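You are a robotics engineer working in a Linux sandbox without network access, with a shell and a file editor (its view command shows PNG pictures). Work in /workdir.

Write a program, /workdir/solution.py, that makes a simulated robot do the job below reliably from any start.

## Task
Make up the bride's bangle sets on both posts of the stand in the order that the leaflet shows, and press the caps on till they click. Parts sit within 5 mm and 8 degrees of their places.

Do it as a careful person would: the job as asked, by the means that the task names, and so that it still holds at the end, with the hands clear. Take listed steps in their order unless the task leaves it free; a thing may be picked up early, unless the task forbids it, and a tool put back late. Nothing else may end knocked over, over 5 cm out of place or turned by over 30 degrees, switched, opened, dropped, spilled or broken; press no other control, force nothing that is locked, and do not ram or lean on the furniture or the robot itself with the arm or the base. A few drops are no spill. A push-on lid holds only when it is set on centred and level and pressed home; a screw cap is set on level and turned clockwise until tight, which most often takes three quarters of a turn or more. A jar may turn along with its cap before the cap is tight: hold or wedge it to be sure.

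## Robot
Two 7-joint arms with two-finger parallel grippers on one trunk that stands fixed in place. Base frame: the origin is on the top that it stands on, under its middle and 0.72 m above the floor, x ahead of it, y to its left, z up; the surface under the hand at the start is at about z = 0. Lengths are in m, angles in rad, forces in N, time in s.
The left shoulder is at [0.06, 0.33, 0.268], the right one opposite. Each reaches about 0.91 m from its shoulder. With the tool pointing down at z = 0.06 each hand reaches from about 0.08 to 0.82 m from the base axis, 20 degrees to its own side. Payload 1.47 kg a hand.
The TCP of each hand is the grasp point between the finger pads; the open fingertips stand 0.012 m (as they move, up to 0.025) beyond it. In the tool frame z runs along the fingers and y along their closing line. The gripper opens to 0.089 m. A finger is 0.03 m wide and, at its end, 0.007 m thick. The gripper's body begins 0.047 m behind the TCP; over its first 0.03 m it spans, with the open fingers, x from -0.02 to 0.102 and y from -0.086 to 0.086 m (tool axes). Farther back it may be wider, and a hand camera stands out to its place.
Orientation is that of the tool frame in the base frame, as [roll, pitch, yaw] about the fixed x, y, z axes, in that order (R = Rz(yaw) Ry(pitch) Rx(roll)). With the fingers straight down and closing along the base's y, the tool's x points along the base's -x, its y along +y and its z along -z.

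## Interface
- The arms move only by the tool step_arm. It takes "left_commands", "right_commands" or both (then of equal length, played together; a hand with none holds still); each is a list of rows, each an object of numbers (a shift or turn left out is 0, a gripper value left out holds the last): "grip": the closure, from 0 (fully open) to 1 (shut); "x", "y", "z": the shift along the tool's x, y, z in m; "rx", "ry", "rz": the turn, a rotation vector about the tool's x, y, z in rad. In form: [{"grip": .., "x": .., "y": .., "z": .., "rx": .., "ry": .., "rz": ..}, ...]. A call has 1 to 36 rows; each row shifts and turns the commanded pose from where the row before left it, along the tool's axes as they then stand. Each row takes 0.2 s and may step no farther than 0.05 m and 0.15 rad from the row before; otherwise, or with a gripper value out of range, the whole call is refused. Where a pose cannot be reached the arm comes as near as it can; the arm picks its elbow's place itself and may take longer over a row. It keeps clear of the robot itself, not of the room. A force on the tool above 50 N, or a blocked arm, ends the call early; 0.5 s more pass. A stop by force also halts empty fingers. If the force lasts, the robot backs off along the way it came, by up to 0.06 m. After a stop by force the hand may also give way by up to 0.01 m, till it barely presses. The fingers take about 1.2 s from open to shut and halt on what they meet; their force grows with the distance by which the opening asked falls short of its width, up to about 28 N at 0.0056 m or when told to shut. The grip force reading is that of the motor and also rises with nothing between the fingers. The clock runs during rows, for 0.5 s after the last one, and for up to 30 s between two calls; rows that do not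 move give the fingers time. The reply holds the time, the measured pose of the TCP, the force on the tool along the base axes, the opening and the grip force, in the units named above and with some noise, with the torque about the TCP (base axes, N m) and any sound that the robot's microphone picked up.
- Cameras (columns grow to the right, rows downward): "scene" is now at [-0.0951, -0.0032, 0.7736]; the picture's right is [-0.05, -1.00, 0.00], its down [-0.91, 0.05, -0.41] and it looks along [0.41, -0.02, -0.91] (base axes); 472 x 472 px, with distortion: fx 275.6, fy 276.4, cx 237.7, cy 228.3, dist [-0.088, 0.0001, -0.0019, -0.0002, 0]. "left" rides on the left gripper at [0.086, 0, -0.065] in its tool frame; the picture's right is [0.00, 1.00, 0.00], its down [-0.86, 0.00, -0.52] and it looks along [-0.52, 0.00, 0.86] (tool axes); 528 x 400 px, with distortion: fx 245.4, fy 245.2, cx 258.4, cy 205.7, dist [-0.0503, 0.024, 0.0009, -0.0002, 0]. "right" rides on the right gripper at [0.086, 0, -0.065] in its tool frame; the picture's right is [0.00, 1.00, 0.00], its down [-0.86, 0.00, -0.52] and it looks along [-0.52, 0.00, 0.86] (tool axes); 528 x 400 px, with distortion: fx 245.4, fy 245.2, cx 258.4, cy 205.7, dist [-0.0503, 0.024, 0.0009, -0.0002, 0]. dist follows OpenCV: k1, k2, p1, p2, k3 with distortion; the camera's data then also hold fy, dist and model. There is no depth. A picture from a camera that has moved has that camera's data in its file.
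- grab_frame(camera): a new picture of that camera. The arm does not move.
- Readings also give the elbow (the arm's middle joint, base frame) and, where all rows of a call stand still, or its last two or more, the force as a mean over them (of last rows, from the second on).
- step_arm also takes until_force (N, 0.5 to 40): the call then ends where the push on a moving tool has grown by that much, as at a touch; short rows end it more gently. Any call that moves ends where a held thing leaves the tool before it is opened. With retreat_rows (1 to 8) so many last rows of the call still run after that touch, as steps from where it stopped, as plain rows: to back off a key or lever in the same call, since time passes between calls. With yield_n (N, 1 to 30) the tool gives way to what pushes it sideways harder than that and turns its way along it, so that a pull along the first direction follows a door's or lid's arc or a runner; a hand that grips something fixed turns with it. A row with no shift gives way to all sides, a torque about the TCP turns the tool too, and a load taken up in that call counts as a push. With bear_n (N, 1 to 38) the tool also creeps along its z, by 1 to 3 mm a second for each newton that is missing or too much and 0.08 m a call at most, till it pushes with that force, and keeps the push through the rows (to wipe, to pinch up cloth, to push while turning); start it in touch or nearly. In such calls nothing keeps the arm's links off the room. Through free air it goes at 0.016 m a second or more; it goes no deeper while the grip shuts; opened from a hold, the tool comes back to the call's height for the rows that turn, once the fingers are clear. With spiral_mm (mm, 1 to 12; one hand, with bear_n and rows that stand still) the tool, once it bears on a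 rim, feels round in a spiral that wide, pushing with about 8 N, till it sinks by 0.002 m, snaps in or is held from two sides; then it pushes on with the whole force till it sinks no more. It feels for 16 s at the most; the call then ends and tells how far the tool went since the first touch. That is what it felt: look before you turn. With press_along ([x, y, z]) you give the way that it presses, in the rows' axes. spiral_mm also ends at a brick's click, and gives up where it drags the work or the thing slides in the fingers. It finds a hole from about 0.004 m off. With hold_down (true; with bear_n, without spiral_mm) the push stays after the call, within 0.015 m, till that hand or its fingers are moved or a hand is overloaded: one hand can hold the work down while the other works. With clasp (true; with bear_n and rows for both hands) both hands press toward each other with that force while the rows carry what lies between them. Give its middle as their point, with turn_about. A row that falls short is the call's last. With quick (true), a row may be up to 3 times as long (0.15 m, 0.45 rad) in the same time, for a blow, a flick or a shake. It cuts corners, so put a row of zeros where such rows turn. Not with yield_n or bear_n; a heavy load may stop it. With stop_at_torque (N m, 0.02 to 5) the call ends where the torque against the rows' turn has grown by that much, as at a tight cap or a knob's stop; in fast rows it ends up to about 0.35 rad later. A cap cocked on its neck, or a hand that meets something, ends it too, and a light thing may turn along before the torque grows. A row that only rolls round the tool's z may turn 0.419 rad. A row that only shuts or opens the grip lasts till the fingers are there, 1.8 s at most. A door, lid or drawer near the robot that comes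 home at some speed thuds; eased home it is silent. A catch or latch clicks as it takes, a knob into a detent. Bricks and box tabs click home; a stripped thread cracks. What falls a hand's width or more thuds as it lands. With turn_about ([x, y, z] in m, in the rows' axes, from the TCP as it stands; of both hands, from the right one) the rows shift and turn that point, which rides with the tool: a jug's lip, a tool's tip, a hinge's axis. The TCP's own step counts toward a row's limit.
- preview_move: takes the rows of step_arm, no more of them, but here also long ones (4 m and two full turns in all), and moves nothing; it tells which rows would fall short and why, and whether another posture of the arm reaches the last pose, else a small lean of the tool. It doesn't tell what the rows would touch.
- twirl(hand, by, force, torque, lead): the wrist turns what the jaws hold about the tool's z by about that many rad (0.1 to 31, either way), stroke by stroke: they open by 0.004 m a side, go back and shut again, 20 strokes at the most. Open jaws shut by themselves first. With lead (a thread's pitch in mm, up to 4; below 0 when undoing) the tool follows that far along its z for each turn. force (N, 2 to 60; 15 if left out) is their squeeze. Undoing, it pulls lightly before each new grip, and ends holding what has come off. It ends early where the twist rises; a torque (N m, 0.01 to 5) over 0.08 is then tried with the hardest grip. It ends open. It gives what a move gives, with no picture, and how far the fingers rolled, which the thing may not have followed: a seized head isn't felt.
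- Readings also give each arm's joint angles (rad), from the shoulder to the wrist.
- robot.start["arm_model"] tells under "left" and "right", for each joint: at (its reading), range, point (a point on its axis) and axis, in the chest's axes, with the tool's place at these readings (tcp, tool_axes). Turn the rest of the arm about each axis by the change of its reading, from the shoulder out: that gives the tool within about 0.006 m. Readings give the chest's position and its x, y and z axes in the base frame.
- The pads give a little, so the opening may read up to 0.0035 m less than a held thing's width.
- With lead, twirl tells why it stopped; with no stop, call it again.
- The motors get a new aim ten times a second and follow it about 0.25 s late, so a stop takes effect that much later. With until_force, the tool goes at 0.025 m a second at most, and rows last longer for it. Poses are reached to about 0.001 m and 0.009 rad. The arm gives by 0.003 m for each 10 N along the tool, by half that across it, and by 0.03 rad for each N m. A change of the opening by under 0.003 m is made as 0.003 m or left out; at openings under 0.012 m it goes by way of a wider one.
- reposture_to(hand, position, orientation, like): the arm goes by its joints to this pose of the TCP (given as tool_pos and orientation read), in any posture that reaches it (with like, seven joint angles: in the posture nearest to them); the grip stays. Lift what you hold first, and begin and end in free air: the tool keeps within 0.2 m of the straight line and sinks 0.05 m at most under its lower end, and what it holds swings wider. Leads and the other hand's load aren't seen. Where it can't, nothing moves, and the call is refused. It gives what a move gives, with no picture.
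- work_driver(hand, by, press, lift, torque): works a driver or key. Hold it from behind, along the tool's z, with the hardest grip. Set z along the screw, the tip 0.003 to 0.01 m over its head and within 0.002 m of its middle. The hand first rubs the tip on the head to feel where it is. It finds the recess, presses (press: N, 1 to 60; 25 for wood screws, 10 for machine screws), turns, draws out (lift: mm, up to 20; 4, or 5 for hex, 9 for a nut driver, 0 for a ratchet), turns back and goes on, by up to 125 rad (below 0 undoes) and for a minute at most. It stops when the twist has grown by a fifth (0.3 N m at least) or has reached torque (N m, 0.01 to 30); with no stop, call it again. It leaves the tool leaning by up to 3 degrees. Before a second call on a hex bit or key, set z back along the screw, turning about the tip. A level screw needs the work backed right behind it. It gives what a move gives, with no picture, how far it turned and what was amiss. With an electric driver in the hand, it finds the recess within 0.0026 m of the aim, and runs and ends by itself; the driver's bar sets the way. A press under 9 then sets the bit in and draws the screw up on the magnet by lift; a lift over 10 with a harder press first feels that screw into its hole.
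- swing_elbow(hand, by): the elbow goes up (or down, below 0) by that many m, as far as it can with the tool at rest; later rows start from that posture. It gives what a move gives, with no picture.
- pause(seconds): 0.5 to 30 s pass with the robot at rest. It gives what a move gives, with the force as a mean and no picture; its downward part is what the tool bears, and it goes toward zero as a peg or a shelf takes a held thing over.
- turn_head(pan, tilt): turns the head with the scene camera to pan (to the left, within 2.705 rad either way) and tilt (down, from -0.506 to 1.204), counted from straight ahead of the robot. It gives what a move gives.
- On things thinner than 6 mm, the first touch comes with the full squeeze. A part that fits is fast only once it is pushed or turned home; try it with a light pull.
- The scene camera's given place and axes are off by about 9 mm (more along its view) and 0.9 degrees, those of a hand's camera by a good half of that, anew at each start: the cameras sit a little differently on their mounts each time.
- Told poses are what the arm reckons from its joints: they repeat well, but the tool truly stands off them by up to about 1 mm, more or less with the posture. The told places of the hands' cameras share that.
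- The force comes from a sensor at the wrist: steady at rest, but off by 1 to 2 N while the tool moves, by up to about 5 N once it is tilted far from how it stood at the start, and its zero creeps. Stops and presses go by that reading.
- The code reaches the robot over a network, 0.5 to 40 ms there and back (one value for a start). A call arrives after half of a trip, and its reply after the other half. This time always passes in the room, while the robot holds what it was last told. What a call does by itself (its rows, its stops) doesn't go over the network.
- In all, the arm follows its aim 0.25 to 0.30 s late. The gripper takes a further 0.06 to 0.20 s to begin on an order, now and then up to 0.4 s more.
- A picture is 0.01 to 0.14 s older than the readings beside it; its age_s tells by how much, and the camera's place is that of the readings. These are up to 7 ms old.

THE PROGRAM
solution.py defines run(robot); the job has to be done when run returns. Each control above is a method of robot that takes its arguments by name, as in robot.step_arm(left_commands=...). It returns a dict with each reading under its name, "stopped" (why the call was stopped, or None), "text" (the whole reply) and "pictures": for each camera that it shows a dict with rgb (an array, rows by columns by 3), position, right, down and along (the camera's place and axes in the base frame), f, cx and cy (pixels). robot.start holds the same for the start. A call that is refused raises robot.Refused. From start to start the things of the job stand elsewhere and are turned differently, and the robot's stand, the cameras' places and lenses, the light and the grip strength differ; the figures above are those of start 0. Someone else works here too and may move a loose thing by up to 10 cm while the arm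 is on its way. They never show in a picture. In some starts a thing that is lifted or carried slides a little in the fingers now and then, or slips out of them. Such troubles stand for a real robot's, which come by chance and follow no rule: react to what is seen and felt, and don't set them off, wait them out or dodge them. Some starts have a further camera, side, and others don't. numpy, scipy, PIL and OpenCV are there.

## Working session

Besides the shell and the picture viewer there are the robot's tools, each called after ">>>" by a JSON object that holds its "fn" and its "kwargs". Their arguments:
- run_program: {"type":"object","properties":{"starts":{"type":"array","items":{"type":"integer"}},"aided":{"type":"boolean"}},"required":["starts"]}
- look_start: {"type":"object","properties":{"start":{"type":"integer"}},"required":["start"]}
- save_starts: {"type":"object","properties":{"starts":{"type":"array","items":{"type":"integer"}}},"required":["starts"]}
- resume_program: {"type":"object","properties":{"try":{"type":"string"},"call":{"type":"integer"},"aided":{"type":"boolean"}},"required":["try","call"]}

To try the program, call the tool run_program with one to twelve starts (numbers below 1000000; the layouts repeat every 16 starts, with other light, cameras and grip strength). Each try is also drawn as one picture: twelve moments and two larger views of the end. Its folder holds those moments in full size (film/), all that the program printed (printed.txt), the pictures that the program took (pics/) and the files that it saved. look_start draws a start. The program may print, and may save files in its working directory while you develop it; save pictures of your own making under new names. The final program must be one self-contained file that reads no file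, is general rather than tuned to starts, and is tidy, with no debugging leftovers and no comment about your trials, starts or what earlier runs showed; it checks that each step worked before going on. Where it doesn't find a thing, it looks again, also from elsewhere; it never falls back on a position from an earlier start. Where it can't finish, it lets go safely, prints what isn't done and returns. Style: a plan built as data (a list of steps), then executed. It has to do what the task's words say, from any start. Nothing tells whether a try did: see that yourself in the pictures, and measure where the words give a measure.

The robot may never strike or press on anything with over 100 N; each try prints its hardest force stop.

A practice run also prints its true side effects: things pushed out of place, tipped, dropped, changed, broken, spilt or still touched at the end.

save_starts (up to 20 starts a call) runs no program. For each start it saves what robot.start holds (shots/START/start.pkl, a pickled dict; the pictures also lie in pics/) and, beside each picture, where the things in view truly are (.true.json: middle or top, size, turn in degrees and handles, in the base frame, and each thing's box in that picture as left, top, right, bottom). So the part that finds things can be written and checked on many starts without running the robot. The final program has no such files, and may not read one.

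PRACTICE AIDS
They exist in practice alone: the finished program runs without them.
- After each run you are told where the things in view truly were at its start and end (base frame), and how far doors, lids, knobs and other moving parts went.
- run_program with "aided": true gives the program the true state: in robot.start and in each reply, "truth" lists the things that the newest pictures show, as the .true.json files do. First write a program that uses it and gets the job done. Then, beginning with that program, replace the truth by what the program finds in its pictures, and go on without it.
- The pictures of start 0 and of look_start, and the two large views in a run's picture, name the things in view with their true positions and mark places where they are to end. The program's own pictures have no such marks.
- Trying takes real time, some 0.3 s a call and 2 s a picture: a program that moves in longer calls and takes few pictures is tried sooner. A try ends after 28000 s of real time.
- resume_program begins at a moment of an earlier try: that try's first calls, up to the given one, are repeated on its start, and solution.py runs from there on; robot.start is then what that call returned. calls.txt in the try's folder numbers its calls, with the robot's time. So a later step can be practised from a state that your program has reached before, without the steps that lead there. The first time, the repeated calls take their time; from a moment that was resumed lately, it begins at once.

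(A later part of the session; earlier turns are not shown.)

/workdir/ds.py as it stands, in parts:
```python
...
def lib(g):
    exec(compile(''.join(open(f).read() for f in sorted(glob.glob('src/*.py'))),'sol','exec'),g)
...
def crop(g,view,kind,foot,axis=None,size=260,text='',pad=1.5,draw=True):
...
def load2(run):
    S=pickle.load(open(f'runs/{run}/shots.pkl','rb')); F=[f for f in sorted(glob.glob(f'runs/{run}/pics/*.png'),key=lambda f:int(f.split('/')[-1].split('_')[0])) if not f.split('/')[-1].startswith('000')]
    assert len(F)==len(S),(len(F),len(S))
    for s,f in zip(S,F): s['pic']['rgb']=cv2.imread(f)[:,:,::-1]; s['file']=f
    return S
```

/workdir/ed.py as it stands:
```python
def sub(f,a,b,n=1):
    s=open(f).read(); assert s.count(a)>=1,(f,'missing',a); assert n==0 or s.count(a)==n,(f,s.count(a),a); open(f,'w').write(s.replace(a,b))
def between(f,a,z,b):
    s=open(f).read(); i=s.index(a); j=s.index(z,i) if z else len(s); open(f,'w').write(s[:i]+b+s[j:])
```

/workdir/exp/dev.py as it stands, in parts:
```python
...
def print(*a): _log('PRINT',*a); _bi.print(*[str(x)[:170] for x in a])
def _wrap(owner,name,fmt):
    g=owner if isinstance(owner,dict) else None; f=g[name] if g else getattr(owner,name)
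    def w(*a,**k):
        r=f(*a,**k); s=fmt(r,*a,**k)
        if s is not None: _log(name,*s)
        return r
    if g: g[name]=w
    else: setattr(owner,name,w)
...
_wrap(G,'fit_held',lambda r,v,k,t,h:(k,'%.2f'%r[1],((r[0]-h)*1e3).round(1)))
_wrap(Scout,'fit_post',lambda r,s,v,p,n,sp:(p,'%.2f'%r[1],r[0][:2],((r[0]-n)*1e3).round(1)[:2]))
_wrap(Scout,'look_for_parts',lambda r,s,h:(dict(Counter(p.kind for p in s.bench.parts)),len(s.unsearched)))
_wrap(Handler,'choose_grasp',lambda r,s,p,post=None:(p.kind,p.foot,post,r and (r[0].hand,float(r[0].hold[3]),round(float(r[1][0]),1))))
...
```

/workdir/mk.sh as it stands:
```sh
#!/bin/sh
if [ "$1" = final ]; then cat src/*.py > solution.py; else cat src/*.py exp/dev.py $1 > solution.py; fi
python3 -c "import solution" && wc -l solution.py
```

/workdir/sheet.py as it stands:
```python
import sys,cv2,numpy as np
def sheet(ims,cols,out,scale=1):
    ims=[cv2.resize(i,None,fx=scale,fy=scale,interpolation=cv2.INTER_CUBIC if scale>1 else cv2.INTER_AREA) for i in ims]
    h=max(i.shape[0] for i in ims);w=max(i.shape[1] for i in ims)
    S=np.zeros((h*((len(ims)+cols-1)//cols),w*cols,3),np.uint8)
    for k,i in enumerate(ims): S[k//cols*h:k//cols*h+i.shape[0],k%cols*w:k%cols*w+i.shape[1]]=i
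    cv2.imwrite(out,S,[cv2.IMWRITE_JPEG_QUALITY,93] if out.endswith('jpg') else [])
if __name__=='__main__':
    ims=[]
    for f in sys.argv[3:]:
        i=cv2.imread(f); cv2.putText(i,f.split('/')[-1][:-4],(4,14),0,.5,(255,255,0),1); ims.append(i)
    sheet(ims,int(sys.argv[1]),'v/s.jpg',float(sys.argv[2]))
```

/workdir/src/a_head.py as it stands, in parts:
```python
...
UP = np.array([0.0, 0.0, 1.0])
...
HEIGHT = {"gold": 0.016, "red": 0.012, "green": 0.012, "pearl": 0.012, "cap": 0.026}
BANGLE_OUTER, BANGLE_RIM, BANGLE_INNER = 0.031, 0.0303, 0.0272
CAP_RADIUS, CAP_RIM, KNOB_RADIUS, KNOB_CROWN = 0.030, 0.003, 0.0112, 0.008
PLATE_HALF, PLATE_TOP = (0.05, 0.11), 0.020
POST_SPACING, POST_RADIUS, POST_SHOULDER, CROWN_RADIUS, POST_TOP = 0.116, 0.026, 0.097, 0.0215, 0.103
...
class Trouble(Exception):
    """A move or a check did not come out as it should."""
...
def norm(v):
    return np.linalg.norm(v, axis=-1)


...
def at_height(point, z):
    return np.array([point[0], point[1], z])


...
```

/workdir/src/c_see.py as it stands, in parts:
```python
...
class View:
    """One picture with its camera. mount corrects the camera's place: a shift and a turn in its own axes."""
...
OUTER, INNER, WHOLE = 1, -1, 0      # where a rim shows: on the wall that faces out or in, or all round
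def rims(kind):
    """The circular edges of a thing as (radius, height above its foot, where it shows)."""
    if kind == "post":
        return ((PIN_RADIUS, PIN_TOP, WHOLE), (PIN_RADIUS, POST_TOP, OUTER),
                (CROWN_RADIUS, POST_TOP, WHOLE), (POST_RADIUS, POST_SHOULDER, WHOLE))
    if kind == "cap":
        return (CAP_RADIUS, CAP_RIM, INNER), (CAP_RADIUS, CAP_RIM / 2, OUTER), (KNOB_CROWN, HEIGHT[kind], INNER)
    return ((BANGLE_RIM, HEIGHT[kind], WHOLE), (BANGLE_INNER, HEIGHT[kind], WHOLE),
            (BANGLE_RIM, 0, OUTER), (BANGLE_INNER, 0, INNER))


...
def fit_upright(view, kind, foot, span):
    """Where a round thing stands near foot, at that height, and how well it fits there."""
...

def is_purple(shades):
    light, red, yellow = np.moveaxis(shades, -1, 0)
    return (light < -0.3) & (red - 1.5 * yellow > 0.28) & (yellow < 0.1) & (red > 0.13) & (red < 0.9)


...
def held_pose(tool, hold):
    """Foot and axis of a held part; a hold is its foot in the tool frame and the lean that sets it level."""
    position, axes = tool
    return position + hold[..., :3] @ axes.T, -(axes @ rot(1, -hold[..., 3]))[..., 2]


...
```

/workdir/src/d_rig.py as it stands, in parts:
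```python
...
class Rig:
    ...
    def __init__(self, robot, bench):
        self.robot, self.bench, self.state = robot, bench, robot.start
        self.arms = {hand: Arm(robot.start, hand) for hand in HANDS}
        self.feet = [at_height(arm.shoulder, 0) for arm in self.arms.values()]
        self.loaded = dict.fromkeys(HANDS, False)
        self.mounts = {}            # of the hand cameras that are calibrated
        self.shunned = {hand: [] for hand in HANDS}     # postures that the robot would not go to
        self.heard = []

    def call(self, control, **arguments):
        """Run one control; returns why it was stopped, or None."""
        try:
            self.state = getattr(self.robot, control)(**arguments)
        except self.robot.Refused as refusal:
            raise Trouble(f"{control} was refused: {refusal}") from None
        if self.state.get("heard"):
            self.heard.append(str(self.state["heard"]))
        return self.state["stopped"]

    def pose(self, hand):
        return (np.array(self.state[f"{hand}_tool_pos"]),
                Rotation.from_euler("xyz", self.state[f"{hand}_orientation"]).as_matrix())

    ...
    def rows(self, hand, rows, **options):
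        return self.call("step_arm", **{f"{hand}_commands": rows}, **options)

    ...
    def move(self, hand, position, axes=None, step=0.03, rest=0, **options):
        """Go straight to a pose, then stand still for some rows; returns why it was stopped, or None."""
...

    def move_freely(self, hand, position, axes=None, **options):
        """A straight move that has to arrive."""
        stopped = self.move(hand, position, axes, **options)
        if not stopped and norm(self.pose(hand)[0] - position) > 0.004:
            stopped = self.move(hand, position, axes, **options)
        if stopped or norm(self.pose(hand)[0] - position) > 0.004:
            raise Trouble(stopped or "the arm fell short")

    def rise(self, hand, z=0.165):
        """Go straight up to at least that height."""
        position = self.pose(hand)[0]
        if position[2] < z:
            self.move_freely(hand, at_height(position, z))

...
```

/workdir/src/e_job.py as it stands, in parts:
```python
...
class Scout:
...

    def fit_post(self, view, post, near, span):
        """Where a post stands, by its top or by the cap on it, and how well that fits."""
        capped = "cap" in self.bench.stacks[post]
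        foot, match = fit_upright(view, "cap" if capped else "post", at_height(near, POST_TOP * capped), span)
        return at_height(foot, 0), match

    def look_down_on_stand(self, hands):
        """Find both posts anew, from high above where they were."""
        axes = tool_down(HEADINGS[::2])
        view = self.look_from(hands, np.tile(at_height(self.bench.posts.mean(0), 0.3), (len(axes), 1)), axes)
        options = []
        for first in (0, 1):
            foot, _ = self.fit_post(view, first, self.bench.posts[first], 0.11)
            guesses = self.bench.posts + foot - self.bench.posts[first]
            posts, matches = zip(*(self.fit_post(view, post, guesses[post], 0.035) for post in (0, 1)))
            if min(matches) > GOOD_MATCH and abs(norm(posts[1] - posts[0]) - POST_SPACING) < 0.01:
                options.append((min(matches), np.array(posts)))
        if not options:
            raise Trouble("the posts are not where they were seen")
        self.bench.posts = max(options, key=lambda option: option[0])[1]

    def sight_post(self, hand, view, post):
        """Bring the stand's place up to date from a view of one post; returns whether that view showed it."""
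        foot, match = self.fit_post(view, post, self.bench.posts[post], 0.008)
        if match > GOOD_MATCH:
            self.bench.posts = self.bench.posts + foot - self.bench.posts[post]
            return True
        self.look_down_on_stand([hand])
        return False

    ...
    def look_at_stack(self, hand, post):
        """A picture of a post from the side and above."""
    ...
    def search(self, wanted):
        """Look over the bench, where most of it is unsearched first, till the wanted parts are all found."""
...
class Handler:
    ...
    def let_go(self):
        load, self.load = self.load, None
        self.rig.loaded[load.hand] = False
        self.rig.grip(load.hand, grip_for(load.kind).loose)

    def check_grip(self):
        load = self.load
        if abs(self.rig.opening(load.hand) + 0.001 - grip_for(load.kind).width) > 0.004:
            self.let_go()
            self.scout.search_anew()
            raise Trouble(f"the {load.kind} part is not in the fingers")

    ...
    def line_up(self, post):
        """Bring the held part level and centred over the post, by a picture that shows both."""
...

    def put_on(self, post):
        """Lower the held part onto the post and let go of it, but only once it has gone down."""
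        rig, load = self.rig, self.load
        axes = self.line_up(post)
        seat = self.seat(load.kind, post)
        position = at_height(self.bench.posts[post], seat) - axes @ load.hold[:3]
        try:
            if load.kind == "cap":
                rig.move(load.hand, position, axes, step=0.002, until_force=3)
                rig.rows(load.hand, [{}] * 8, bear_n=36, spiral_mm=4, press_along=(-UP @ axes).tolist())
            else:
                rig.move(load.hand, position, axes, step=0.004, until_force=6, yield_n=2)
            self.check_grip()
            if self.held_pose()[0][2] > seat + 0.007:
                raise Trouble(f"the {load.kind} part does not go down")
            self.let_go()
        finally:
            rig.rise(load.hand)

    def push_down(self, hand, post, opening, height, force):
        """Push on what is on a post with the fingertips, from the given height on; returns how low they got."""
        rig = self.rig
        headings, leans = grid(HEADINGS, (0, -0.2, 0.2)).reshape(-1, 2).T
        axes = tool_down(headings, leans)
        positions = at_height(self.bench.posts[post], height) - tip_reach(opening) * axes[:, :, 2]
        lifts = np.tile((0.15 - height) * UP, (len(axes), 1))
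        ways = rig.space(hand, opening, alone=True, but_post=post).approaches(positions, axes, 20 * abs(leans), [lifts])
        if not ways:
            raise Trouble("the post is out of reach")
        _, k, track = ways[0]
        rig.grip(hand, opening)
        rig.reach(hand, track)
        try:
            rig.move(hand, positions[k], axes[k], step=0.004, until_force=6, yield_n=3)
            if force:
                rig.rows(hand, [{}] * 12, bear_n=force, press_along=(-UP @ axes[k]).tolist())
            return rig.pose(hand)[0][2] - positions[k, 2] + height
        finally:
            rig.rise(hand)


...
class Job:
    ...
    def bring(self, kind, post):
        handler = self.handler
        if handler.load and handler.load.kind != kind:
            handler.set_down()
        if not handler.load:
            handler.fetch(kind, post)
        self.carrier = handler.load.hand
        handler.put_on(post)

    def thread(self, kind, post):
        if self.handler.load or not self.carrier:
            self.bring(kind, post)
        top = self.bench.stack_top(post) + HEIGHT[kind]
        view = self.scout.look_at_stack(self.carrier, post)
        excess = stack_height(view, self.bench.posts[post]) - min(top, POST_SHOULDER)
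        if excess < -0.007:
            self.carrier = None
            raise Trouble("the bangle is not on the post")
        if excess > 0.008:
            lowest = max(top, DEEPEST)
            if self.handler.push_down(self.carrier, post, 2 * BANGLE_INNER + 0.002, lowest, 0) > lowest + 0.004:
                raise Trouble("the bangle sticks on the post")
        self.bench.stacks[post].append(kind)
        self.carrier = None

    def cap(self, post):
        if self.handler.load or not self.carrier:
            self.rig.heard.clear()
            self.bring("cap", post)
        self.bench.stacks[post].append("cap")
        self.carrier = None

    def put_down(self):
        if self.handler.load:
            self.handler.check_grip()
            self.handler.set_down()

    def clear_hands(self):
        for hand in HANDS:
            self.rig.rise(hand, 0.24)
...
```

>>> {"fn": "run_program", "kwargs": {"starts": [9,1,6,11], "aided": true}}

```text
start 9: the program ran to its end; ended at 120 s after 93 calls; force stops 0; side effects: none; picture: runs/013_start9/film.png
truly, at the start (base frame, m): kara bangle middle [0.229, -0.317, 0.008], turned -50.0 degrees; kara bangle middle [0.171, -0.577, 0.008], turned 97.0 degrees; lac bangle middle [0.109, -0.846, 0.006], turned 32.0 degrees; lac bangle middle [0.34, -0.113, 0.006], turned 24.0 degrees; lac bangle middle [0.251, -0.677, 0.006], turned 168.0 degrees; lac bangle middle [0.106, -0.225, 0.006], turned 48.0 degrees; pearl bangle middle [0.06, -0.629, 0.006], turned 133.0 degrees; pearl bangle middle [0.355, -0.212, 0.006], turned 159.0 degrees; lac bangle middle [0.264, -0.956, 0.006], turned 166.0 degrees; lac bangle middle [0.141, -0.069, 0.006], turned 96.0 degrees; kara bangle middle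 [0.385, -0.402, 0.008], turned -80.0 degrees; kara bangle middle [0.41, -0.644, 0.008], turned -56.0 degrees; post cap middle [0.156, -0.457, 0.013], turned -42.0 degrees; post cap middle [0.342, -0.773, 0.013], turned 101.0 degrees; candle middle [0.385, 0.045, 0.039], turned -180.0 degrees; candle middle [0.445, 0.045, 0.039], turned -180.0 degrees
truly, at the end (base frame, m): kara bangle middle [0.229, -0.317, 0.008], turned -50.0 degrees; kara bangle middle [0.171, -0.577, 0.008], turned 97.0 degrees; lac bangle middle [0.109, -0.846, 0.006], turned 32.0 degrees; lac bangle middle [0.34, -0.113, 0.006], turned 24.0 degrees; lac bangle middle [0.251, -0.677, 0.006], turned 168.0 degrees; lac bangle middle [0.106, -0.225, 0.006], turned 48.0 degrees; pearl bangle middle [0.06, -0.629, 0.006], turned 133.0 degrees; pearl bangle middle [0.355, -0.212, 0.006], turned 159.0 degrees; lac bangle middle [0.264, -0.956, 0.006], turned 166.0 degrees; lac bangle middle [0.141, -0.069, 0.006], turned 96.0 degrees; kara bangle middle [0.385, -0.402, 0.008], turned -80.0 degrees; kara bangle middle [0.41, -0.644, 0.008], turned -56.0 degrees; post cap middle [0.275, -0.575, 0.116], turned 168.0 degrees; post cap middle [0.275, -0.459, 0.116], turned 178.0 degrees; bridal bangle stand middle [0.275, -0.517, 0.057], turned -90.0 degrees; leaflet middle [0.614, -0.578, 0.133], turned -93.0 degrees
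The leaflet shows, from the bottom up: gold, red, green, pearl, red, gold
Both bangle sets are made up.

start 1: the program ran to its end; ended at 133 s after 103 calls; force stops 0; side effects: none; picture: runs/013_start1/film.png
truly, at the start (base frame, m): kara bangle middle [0.171, 0.175, 0.008], turned 142.0 degrees; kara bangle middle [0.247, -0.182, 0.008], turned -58.0 degrees; lac bangle middle [0.521, -0.232, 0.006], turned 7.0 degrees; lac bangle middle [0.311, 0.293, 0.006], turned 108.0 degrees; lac bangle middle [0.413, -0.076, 0.006], turned 118.0 degrees; lac bangle middle [0.334, 0.452, 0.006], turned -20.0 degrees; pearl bangle middle [0.316, -0.386, 0.006], turned 167.0 degrees; pearl bangle middle [0.423, 0.153, 0.006], turned 168.0 degrees; lac bangle middle [0.214, -0.33, 0.006], turned -32.0 degrees; lac bangle middle [0.005, 0.216, 0.006], turned -90.0 degrees; kara bangle middle [0.409, 0.304, 0.008], turned -78.0 degrees; kara bangle middle [0.102, -0.076, 0.008], turned 47.0 degrees; post cap middle [0.416, 0.024, 0.013], turned 107.0 degrees; post cap middle [0.367, -0.181, 0.013], turned 150.0 degrees; leaflet middle [0.6, 0.073, 0.133], turned -85.0 degrees; bridal bangle stand middle [0.275, -0.015, 0.057], turned -90.0 degrees
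truly, at the end (base frame, m): kara bangle middle [0.171, 0.175, 0.008], turned 142.0 degrees; kara bangle middle [0.247, -0.182, 0.008], turned -58.0 degrees; lac bangle middle [0.521, -0.232, 0.006], turned 7.0 degrees; lac bangle middle [0.311, 0.293, 0.006], turned 108.0 degrees; lac bangle middle [0.413, -0.076, 0.006], turned 118.0 degrees; lac bangle middle [0.334, 0.452, 0.006], turned -20.0 degrees; pearl bangle middle [0.316, -0.386, 0.006], turned 167.0 degrees; pearl bangle middle [0.423, 0.153, 0.006], turned 168.0 degrees; lac bangle middle [0.214, -0.33, 0.006], turned -32.0 degrees; lac bangle middle [0.005, 0.216, 0.006], turned -90.0 degrees; kara bangle middle [0.409, 0.304, 0.008], turned -78.0 degrees; kara bangle middle [0.102, -0.076, 0.008], turned 47.0 degrees; post cap middle [0.275, 0.044, 0.116], turned 83.0 degrees; post cap middle [0.275, -0.072, 0.116], turned 166.0 degrees; bridal bangle stand middle [0.275, -0.014, 0.057], turned -90.0 degrees; leaflet middle [0.6, 0.073, 0.133], turned -85.0 degrees
The leaflet shows, from the bottom up: gold, red, green, pearl, red, gold
Both bangle sets are made up.

start 6: the program ran to its end; ended at 146 s after 109 calls; force stops 0; side effects: none; picture: runs/013_start6/film.png
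truly, at the start (base frame, m): kara bangle middle [0.235, 0.268, 0.008], turned 20.0 degrees; kara bangle middle [0.243, -0.301, 0.008], turned -14.0 degrees; lac bangle middle [0.428, -0.396, 0.006], turned -5.0 degrees; lac bangle middle [0.236, 0.172, 0.006], turned 68.0 degrees; lac bangle middle [0.344, -0.549, 0.006], turned -98.0 degrees; lac bangle middle [0.37, 0.212, 0.006], turned 156.0 degrees; pearl bangle middle [0.28, -0.398, 0.006], turned 48.0 degrees; pearl bangle middle [0.454, 0.092, 0.006], turned 93.0 degrees; lac bangle middle [0.272, 0.057, 0.006], turned 51.0 degrees; kara bangle middle [0.127, 0.084, 0.008], turned 41.0 degrees; kara bangle middle [0.144, -0.138, 0.008], turned 57.0 degrees; post cap middle [0.418, -0.183, 0.013], turned 115.0 degrees; post cap middle [0.445, -0.282, 0.013], turned 64.0 degrees; bridal bangle stand middle [0.275, -0.115, 0.057], turned -90.0 degrees; leaflet middle [0.62, -0.148, 0.133], turned -90.0 degrees; candle middle [0.385, 0.445, 0.039], turned 180.0 degrees
truly, at the end (base frame, m): kara bangle middle [0.235, 0.268, 0.008], turned 20.0 degrees; kara bangle middle [0.243, -0.301, 0.008], turned -14.0 degrees; lac bangle middle [0.428, -0.396, 0.006], turned -5.0 degrees; lac bangle middle [0.236, 0.172, 0.006], turned 68.0 degrees; lac bangle middle [0.344, -0.549, 0.006], turned -98.0 degrees; lac bangle middle [0.37, 0.212, 0.006], turned 156.0 degrees; pearl bangle middle [0.28, -0.398, 0.006], turned 48.0 degrees; pearl bangle middle [0.454, 0.092, 0.006], turned 93.0 degrees; lac bangle middle [0.095, -0.436, 0.006], turned 36.0 degrees; lac bangle middle [0.272, 0.057, 0.006], turned 51.0 degrees; kara bangle middle [0.127, 0.084, 0.008], turned 41.0 degrees; kara bangle middle [0.144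, -0.138, 0.008], turned 57.0 degrees; post cap middle [0.274, -0.173, 0.116], turned 145.0 degrees; post cap middle [0.274, -0.057, 0.116], turned 134.0 degrees; bridal bangle stand middle [0.274, -0.115, 0.057], turned -90.0 degrees; leaflet middle [0.62, -0.148, 0.133], turned -90.0 degrees
The leaflet shows, from the bottom up: gold, red, green, pearl, red, gold
Both bangle sets are made up.

start 11: the program ran to its end; ended at 135 s after 101 calls; force stops 0; side effects: none; picture: runs/013_start11/film.png
truly, at the start (base frame, m): kara bangle middle [0.076, 0.159, 0.008], turned 95.0 degrees; kara bangle middle [0.55, -0.195, 0.008], turned 126.0 degrees; lac bangle middle [0.164, -0.033, 0.006], turned 27.0 degrees; lac bangle middle [0.425, 0.482, 0.006], turned -176.0 degrees; lac bangle middle [0.233, -0.352, 0.006], turned 31.0 degrees; lac bangle middle [0.204, 0.267, 0.006], turned 141.0 degrees; pearl bangle middle [0.018, -0.105, 0.006], turned -30.0 degrees; pearl bangle middle [0.392, 0.091, 0.006], turned -115.0 degrees; lac bangle middle [0.321, -0.212, 0.006], turned -85.0 degrees; kara bangle middle [0.397, 0.381, 0.008], turned -23.0 degrees; kara bangle middle [0.172, 0.085, 0.008], turned -103.0 degrees; post cap middle [0.411, 0.215, 0.013], turned 86.0 degrees; post cap middle [0.309, -0.088, 0.013], turned -82.0 degrees; leaflet middle [0.616, 0.131, 0.133], turned -93.0 degrees; candle middle [0.385, 0.645, 0.039], turned 180.0 degrees; candle middle [0.445, 0.645, 0.039], turned 180.0 degrees
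truly, at the end (base frame, m): kara bangle middle [0.076, 0.159, 0.008], turned 95.0 degrees; kara bangle middle [0.55, -0.195, 0.008], turned 126.0 degrees; lac bangle middle [0.164, -0.033, 0.006], turned 27.0 degrees; lac bangle middle [0.425, 0.482, 0.006], turned -176.0 degrees; lac bangle middle [0.233, -0.352, 0.006], turned 31.0 degrees; lac bangle middle [0.204, 0.267, 0.006], turned 141.0 degrees; pearl bangle middle [0.018, -0.105, 0.006], turned -30.0 degrees; pearl bangle middle [0.392, 0.091, 0.006], turned -115.0 degrees; lac bangle middle [0.321, -0.212, 0.006], turned -85.0 degrees; lac bangle middle [0.126, 0.513, 0.006], turned 29.0 degrees; kara bangle middle [0.397, 0.381, 0.008], turned -23.0 degrees; kara bangle middle [0.172, 0.085, 0.008], turned -103.0 degrees; post cap middle [0.276, 0.144, 0.116], turned 70.0 degrees; post cap middle [0.275, 0.028, 0.116], turned -52.0 degrees; bridal bangle stand middle [0.275, 0.086, 0.057], turned -90.0 degrees; leaflet middle [0.616, 0.131, 0.133], turned -93.0 degrees
The leaflet shows, from the bottom up: gold, red, green, pearl, red, gold
Both bangle sets are made up.
```

```bash
cd /workdir && for s in 9 1 6 11; do echo == $s; grep -E "BEAR|fit_held|choose_grasp|fit_post" runs/013_start$s/log.txt | tail -n +5| cut -c1-110; done; cat > t7.py <<'E'
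from ds import *
import re,sys
lib(globals()); ims=[]
for run in sys.argv[1:]:
  S=load2(run); L=open(f'runs/{run}/log.txt').read()
  for i,s in enumerate(S):
    if 'look_at_stack' in s['tag']:
        post=int(re.search(r'look %d .*\n.*fit_post (\d)'%i,L).group(1))
        if 'cap' not in s['stacks'][post]: continue
        v=View(s['pic'],s['mount']); foot,m=fit_upright(v,'cap',at_height(s['posts'][post],.103),.008)
        ims.append(crop(globals(),v,'cap',foot,size=300,pad=1.8,text='%.2f'%m))
ims+=[ims[0]*0]*(-len(ims)%4)
cv2.imwrite('v/s.jpg',np.vstack([np.hstack(ims[i:i+4]) for i in range(0,len(ims),4)]))
E
python3 t7.py 013_start9 013_start1 013_start6 013_start11
```

```text
== 9
  11.2   15 fit_post 0 0.61 [ 0.2771 -0.5737] [-0.2  1.2]
  11.2   15 fit_post 1 0.62 [ 0.2773 -0.4599] [0. 0.]
  50.6   56 choose_grasp cap [ 0.1564 -0.4565  0.    ] 0 ('right', 0.2, 2.3)
  67.9   72 fit_held cap 0.48 [-0.  -0.2 -0.8  3.7]
  67.9   72 fit_post 0 0.69 [ 0.2747 -0.5734] [ 0.1 -0.5]
  74.1   78 BEAR 4 [-0.1  0.3  5.4] [-0.25  0.94  1.67] None 22.0
  76.2   80 BEAR 10 [0.2 0.2 1.7] [-2.42  4.62  8.69] None 22.4
  78.3   84 BEAR 18 [ 0.5  0.3 -2.1] [-3.11  9.45 16.  ] snap 21.8
  80.4   87 BEAR 26 [ 1.3 -0.4 -5.6] [-3.62 12.99 23.97] None 22.2
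  82.5   91 BEAR 33 [ 1.3 -0.6 -5.6] [-5.33 16.85 32.39] None 22.0
  84.6   94 BEAR 38 [ 1.3 -1.1 -5.8] [-6.51 17.51 37.61] None 22.0
  90.2  100 fit_post 0 0.63 [ 0.2735 -0.5737] [-1.2 -0.3]
  90.2  101 choose_grasp cap [ 0.3423 -0.774   0.    ] 1 ('right', 0.0, 0.1)
 103.6  115 fit_held cap 0.59 [-0.7 -0.  -0.6 18.7]
 103.6  115 fit_post 1 0.65 [ 0.2751 -0.4585] [ 0.9 -0.8]
 110.4  124 BEAR 38 [ 1.8 -0.6 -8.1] [-8.75  9.09 26.88] snap 22.3
 113.3  129 BEAR 38 [ 1.9 -0.6 -8.1] [-12.49  11.67  37.98] None 22.0
 118.7  134 fit_post 1 0.69 [ 0.2746 -0.4588] [-0.5 -0.3]
== 1
   7.0   10 fit_post 0 0.13 [ 0.2351 -0.1641] [-31.1  24.4]
   7.0   10 fit_post 1 0.71 [ 0.2663 -0.0736] [ 0.  -0.1]
  61.8   65 choose_grasp cap [ 0.367  -0.1802  0.    ] 0 ('left', 0.0, 0.1)
  79.0   80 fit_held cap 0.56 [-0.4  0.4 -0.8 30. ]
  79.0   80 fit_post 0 0.64 [ 0.2743 -0.0733] [-0.  -0.1]
  86.1   89 BEAR 4 [ 0.6 -0.1  2.1] [-0.22 -0.25  3.32] None 25.1
  88.3   92 BEAR 10 [ 0.7 -0.5  1.8] [-2.16  2.13  9.52] None 25.6
  90.5   95 BEAR 18 [ 1.  -0.8 -0.9] [-2.83  5.47 16.15] snap 25.2
  92.6   98 BEAR 26 [ 1.2 -1.1 -2.2] [-4.15  9.16 24.66] None 25.2
  94.8  102 BEAR 33 [ 2.  -2.1 -7.6] [-4.46  9.88 29.68] None 24.5
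  97.0  106 BEAR 38 [ 2.  -2.1 -7.6] [-5.7  11.84 37.46] None 24.7
 102.8  112 fit_post 0 0.61 [ 0.2732 -0.0726] [-1.1  0.7]
 102.8  113 choose_grasp cap [0.4164 0.0237 0.    ] 1 ('left', 0.0, 0.0)
 115.9  126 fit_held cap 0.58 [-0.4  0.5 -0.3 11.7]
 115.9  126 fit_post 1 0.65 [0.274  0.0433] [-0.6 -0.1]
 123.0  134 BEAR 38 [ 1.  -1.8 -2.1] [-8.94 10.33 28.12] snap 24.9
 125.9  139 BEAR 38 [ 1.  -1.8 -2.1] [-11.15  13.08  37.71] None 24.5
 131.5  145 fit_post 1 0.56 [0.2735 0.0437] [-0.5  0.4]
== 6
   3.1    6 fit_post 0 0.65 [ 0.2817 -0.1678] [0.6 6.8]
   3.1    6 fit_post 1 0.70 [ 0.2811 -0.0496] [0. 0.]
  77.7   78 choose_grasp cap [ 0.4151 -0.1829  0.    ] 0 ('right', 0.0, 0.2)
  92.3   92 fit_held cap 0.53 [-0.4 -0.4 -0.6 24. ]
  92.3   92 fit_post 0 0.67 [ 0.2745 -0.1726] [-0.3  0.4]
  99.4  100 BEAR 4 [0.3 0.2 1.7] [-0.97 -1.29  3.54] None 28.0
 101.6  104 BEAR 10 [0.4 0.2 1.5] [-3.88 -3.23  9.5 ] None 28.0
 103.8  107 BEAR 18 [ 1.   0.1 -0.6] [-4.33 -6.51 15.93] snap 28.1
 105.9  110 BEAR 26 [ 1.1  0.1 -1. ] [-8.23 -9.79 25.42] None 27.9
 108.1  113 BEAR 33 [ 1.4  0.3 -2. ] [-11.12 -12.    32.01] None 27.6
 110.3  117 BEAR 38 [ 1.6  0.3 -2.1] [-13.77 -13.67  37.77] None 28.1
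 115.8  123 fit_post 0 0.59 [ 0.2728 -0.1738] [-1.8 -1.2]
 115.8  123 choose_grasp cap [ 0.445  -0.2831  0.    ] 1 ('right', 0.0, 0.1)
 128.8  135 fit_held cap 0.60 [-0.6 -0.2 -0.5 17.4]
 128.8  135 fit_post 1 0.65 [ 0.2741 -0.0569] [1.7 0.9]
 135.8  143 BEAR 38 [ 2.2  1.1 -9. ] [ -4.71 -11.25  27.2 ] snap 28.0
 138.8  148 BEAR 38 [ 2.3  1.2 -9. ] [ -6.4  -15.23  37.71] None 27.5
 144.7  154 fit_post 1 0.61 [ 0.2729 -0.058 ] [-1.3 -1.2]
== 11
   3.9    7 fit_post 0 0.63 [0.2745 0.0254] [-5.6  4.9]
   3.9    7 fit_post 1 0.73 [0.2752 0.1405] [0. 0.]
  62.7   65 choose_grasp cap [ 0.3109 -0.0887  0.    ] 0 ('right', 0.0, 0.6)
  76.8   77 fit_held cap 0.59 [ 0.  -0.1  0.5 16.3]
  76.8   77 fit_post 0 0.63 [0.2756 0.0274] [0.8 0.7]
  83.3   84 BEAR 4 [-0.2  0.6  1.5] [-0.37 -0.53  1.62] None 27.4
  85.5   87 BEAR 10 [-0.1  0.6  1.3] [-2.77 -4.26  9.64] None 27.8
  87.7   90 BEAR 18 [-0.3  0.6 -0.1] [-5.23 -7.33 16.91] snap 27.8
  89.8   93 BEAR 26 [-0.2  0.9 -0.6] [-7.65 -9.66 24.8 ] None 28.0
  92.0   96 BEAR 33 [-0.1  1.5 -1.6] [ -9.25 -12.14  32.03] None 27.9
  94.2  100 BEAR 38 [-0.   1.9 -1.6] [ -9.94 -14.27  37.63] None 27.1
  99.6  106 fit_post 0 0.64 [0.2749 0.0265] [-0.7 -0.9]
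  99.6  106 choose_grasp cap [0.4108 0.2154 0.    ] 1 ('right', 0.0, 0.1)
 118.0  125 fit_held cap 0.51 [-0.5 -0.  -0.1 26.1]
 118.0  126 fit_post 1 0.63 [0.2755 0.143 ] [0.1 0.5]
 125.2  135 BEAR 38 [ 1.1  1.7 -1.1] [ -6.06 -11.7   27.45] snap 27.3
 128.2  139 BEAR 38 [ 1.1  1.8 -1.2] [ -8.04 -15.5   37.79] None 27.9
 133.9  144 fit_post 1 0.65 [0.2752 0.1442] [-0.2  1.2]
```

View /workdir/v/s.jpg

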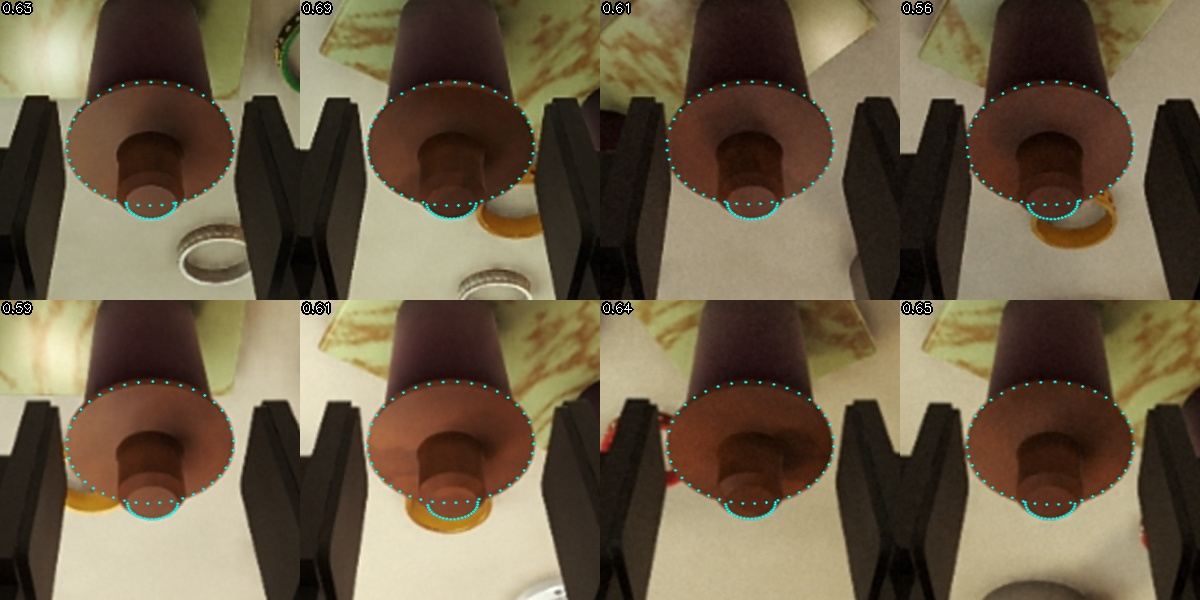

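```bash
cd /workdir && python3 - <<'E'
from ed import *
sub('src/a_head.py',"= 0.030, 0.003, 0.0112","= 0.030, 0.004, 0.0112")
sub('src/c_see.py',"(CAP_RADIUS, CAP_RIM / 2, OUTER)","(CAP_RADIUS, 0.6 * CAP_RIM, OUTER)")
f='src/e_job.py'
between(f,"    def put_on(self, post):","    def push_down(",'''    def put_on(self, post):
        """Lower the held part onto the post and let go of it, but only once it has gone down."""
        rig, load = self.rig, self.load
        axes = self.line_up(post)
        seat = self.seat(load.kind, post)
        position = at_height(self.bench.posts[post], seat) - axes @ load.hold[:3]
        try:
            if load.kind == "cap":
                rig.move(load.hand, position, axes, step=0.002, until_force=3)
                self.check_grip()
                rig.press(load.hand, 9)
                if self.held_pose()[0][2] > seat + 0.007:
                    rig.press(load.hand, 12, spiral_mm=3)
                if self.held_pose()[0][2] < seat + 0.007:
                    self.press_till_click(load.hand)
            else:
                rig.move(load.hand, position, axes, step=0.004, until_force=6, yield_n=2)
            self.check_grip()
            if self.held_pose()[0][2] > seat + 0.007 and not rig.clicked:
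                raise Trouble(f"the {load.kind} part does not go down")
            self.let_go()
        finally:
            rig.rise(load.hand)

    def press_till_click(self, hand):
        for force in (19, 28, 38, 38):
            if not self.rig.clicked:
                self.rig.press(hand, force)

''')
sub(f,"""            if force:
                rig.rows(hand, [{}] * 12, bear_n=force, press_along=(-UP @ axes[k]).tolist())
""","""            if till_click:
                self.press_till_click(hand)
""")
sub(f,"opening, height, force):","opening, height, till_click=False):")
sub(f,"2 * BANGLE_INNER + 0.002, lowest, 0)","2 * BANGLE_INNER + 0.002, lowest)")
between(f,"    def cap(self, post):","    def put_down(",'''    def cap(self, post):
        if self.handler.load or not self.carrier:
            self.bring("cap", post)
        if not self.scout.look_at_stack(self.carrier, post)[1]:
            self.carrier = None
            raise Trouble("the cap is not on the post")
        if not self.rig.clicked:
            self.handler.push_down(self.carrier, post, 0.0, POST_TOP + HEIGHT["cap"], till_click=True)
        if not self.rig.clicked:
            raise Trouble("the cap has not clicked")
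        self.bench.stacks[post].append("cap")
        self.carrier = None

''')
sub(f,"""        self.carrier = handler.load.hand
""","""        self.carrier, self.rig.clicked = handler.load.hand, False
""")
sub(f,"view = self.scout.look_at_stack(self.carrier, post)\n","view, _ = self.scout.look_at_stack(self.carrier, post)\n")
f='src/d_rig.py'
sub(f,"        self.heard = []\n","        self.clicked = False        # whether a cap was heard to snap home\n")
sub(f,"""        if self.state.get("heard"):
            self.heard.append(str(self.state["heard"]))
""","""        self.clicked |= any(sound in str(self.state.get("heard")) for sound in ("snap", "click"))
""")
sub(f,"""    def move_freely(""","""    def press(self, hand, force, **options):
        self.rows(hand, [{}] * 10, bear_n=force, press_along=(-UP @ self.pose(hand)[1]).tolist(), **options)

    def move_freely(""")
E
cat > t8.py <<'E'
from ds import *
import re,sys
lib(globals()); ims=[]
for run in sys.argv[1:]:
  S=load2(run); L=open(f'runs/{run}/log.txt').read(); print(run,end=' ')
  for i,s in enumerate(S):
    if 'look_at_stack' in s['tag']:
        post=int(re.search(r'look %d .*\n.*fit_post (\d)'%i,L).group(1))
        v=View(s['pic'],s['mount']); foot,m=fit_upright(v,'cap',at_height(s['posts'][post],.103),.008); f2,m2=fit_upright(v,'post',s['posts'][post],.008)
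        print('cap' if 'cap' in s['stacks'][post] else len(s['stacks'][post])+1,'%.2f/%.2f'%(m,m2),end='; ')
  print()
E
python3 t8.py 013_start9 013_start1 013_start6 013_start11 011_start9 011_start46
```

```text
013_start9 cap 0.64/0.20; cap 0.69/0.16; 
013_start1 cap 0.61/0.17; cap 0.57/0.19; 
013_start6 cap 0.59/0.21; cap 0.61/0.17; 
013_start11 cap 0.64/0.16; cap 0.65/0.19; 
011_start9 1 0.09/0.59; 1 0.10/0.61; 2 0.05/0.60; 2 0.09/0.61; 3 0.06/0.61; 3 0.09/0.60; 4 0.26/0.60; 4 0.09/0.61; 5 0.28/0.61; 5 0.29/0.58; 6 0.39/0.71; 6 0.31/0.67; 
011_start46 1 0.16/0.57; 1 0.11/0.57; 2 0.16/0.58; 2 0.20/0.56; 3 0.06/0.59; 3 0.23/0.54; 4 0.26/0.57; 4 0.09/0.54; 
```

```bash
cd /workdir && python3 - <<'E'
from ed import *
f='src/e_job.py'
between(f,"    def fit_post(","    def look_down_on_stand","")
sub(f,"""            foot, _ = self.fit_post(view, first, self.bench.posts[first], 0.11)
""","""            _, foot, _ = fit_post(view, self.bench.posts[first], 0.11)
""")
sub(f,"posts, matches = zip(*(self.fit_post(view, post, guesses[post], 0.035) for post in (0, 1)))","matches, posts, _ = zip(*(fit_post(view, guess, 0.035) for guess in guesses))")
sub(f,"foot, match = self.fit_post(view, post, self.bench.posts[post], 0.008)","match, foot, _ = fit_post(view, self.bench.posts[post], 0.008)")
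sub(f,"""        if not self.scout.look_at_stack(self.carrier, post)[1]:
""","""        view = self.scout.look_at_stack(self.carrier, post)
        if fit_post(view, self.bench.posts[post], 0.003)[2] != "cap":
""")
sub(f,"view, _ = self.scout.look_at_stack","view = self.scout.look_at_stack")
sub('src/c_see.py',"def is_purple(",'''def fit_post(view, near, span):
    """How well a post fits near a place, where it stands and what shows at its top: "post" or "cap"."""
    fits = [(*fit_upright(view, top, at_height(near, z), span), top) for top, z in (("post", 0), ("cap", POST_TOP))]
    foot, match, top = max(fits, key=lambda fit: fit[1])
    return match, at_height(foot, 0), top


def is_purple(''')
between('exp/dev.py',"_wrap(Scout,'fit_post'","_wrap(Scout,'look_for","_wrap(G,'fit_post',lambda r,v,n,sp:(int(norm(_J[0].bench.posts-n).argmin()),r[2],'%.2f'%r[0],r[1][:2],((r[1]-n)*1e3).round(1)[:2]))\n")
E
./mk.sh
```

```text
1507 solution.py
```

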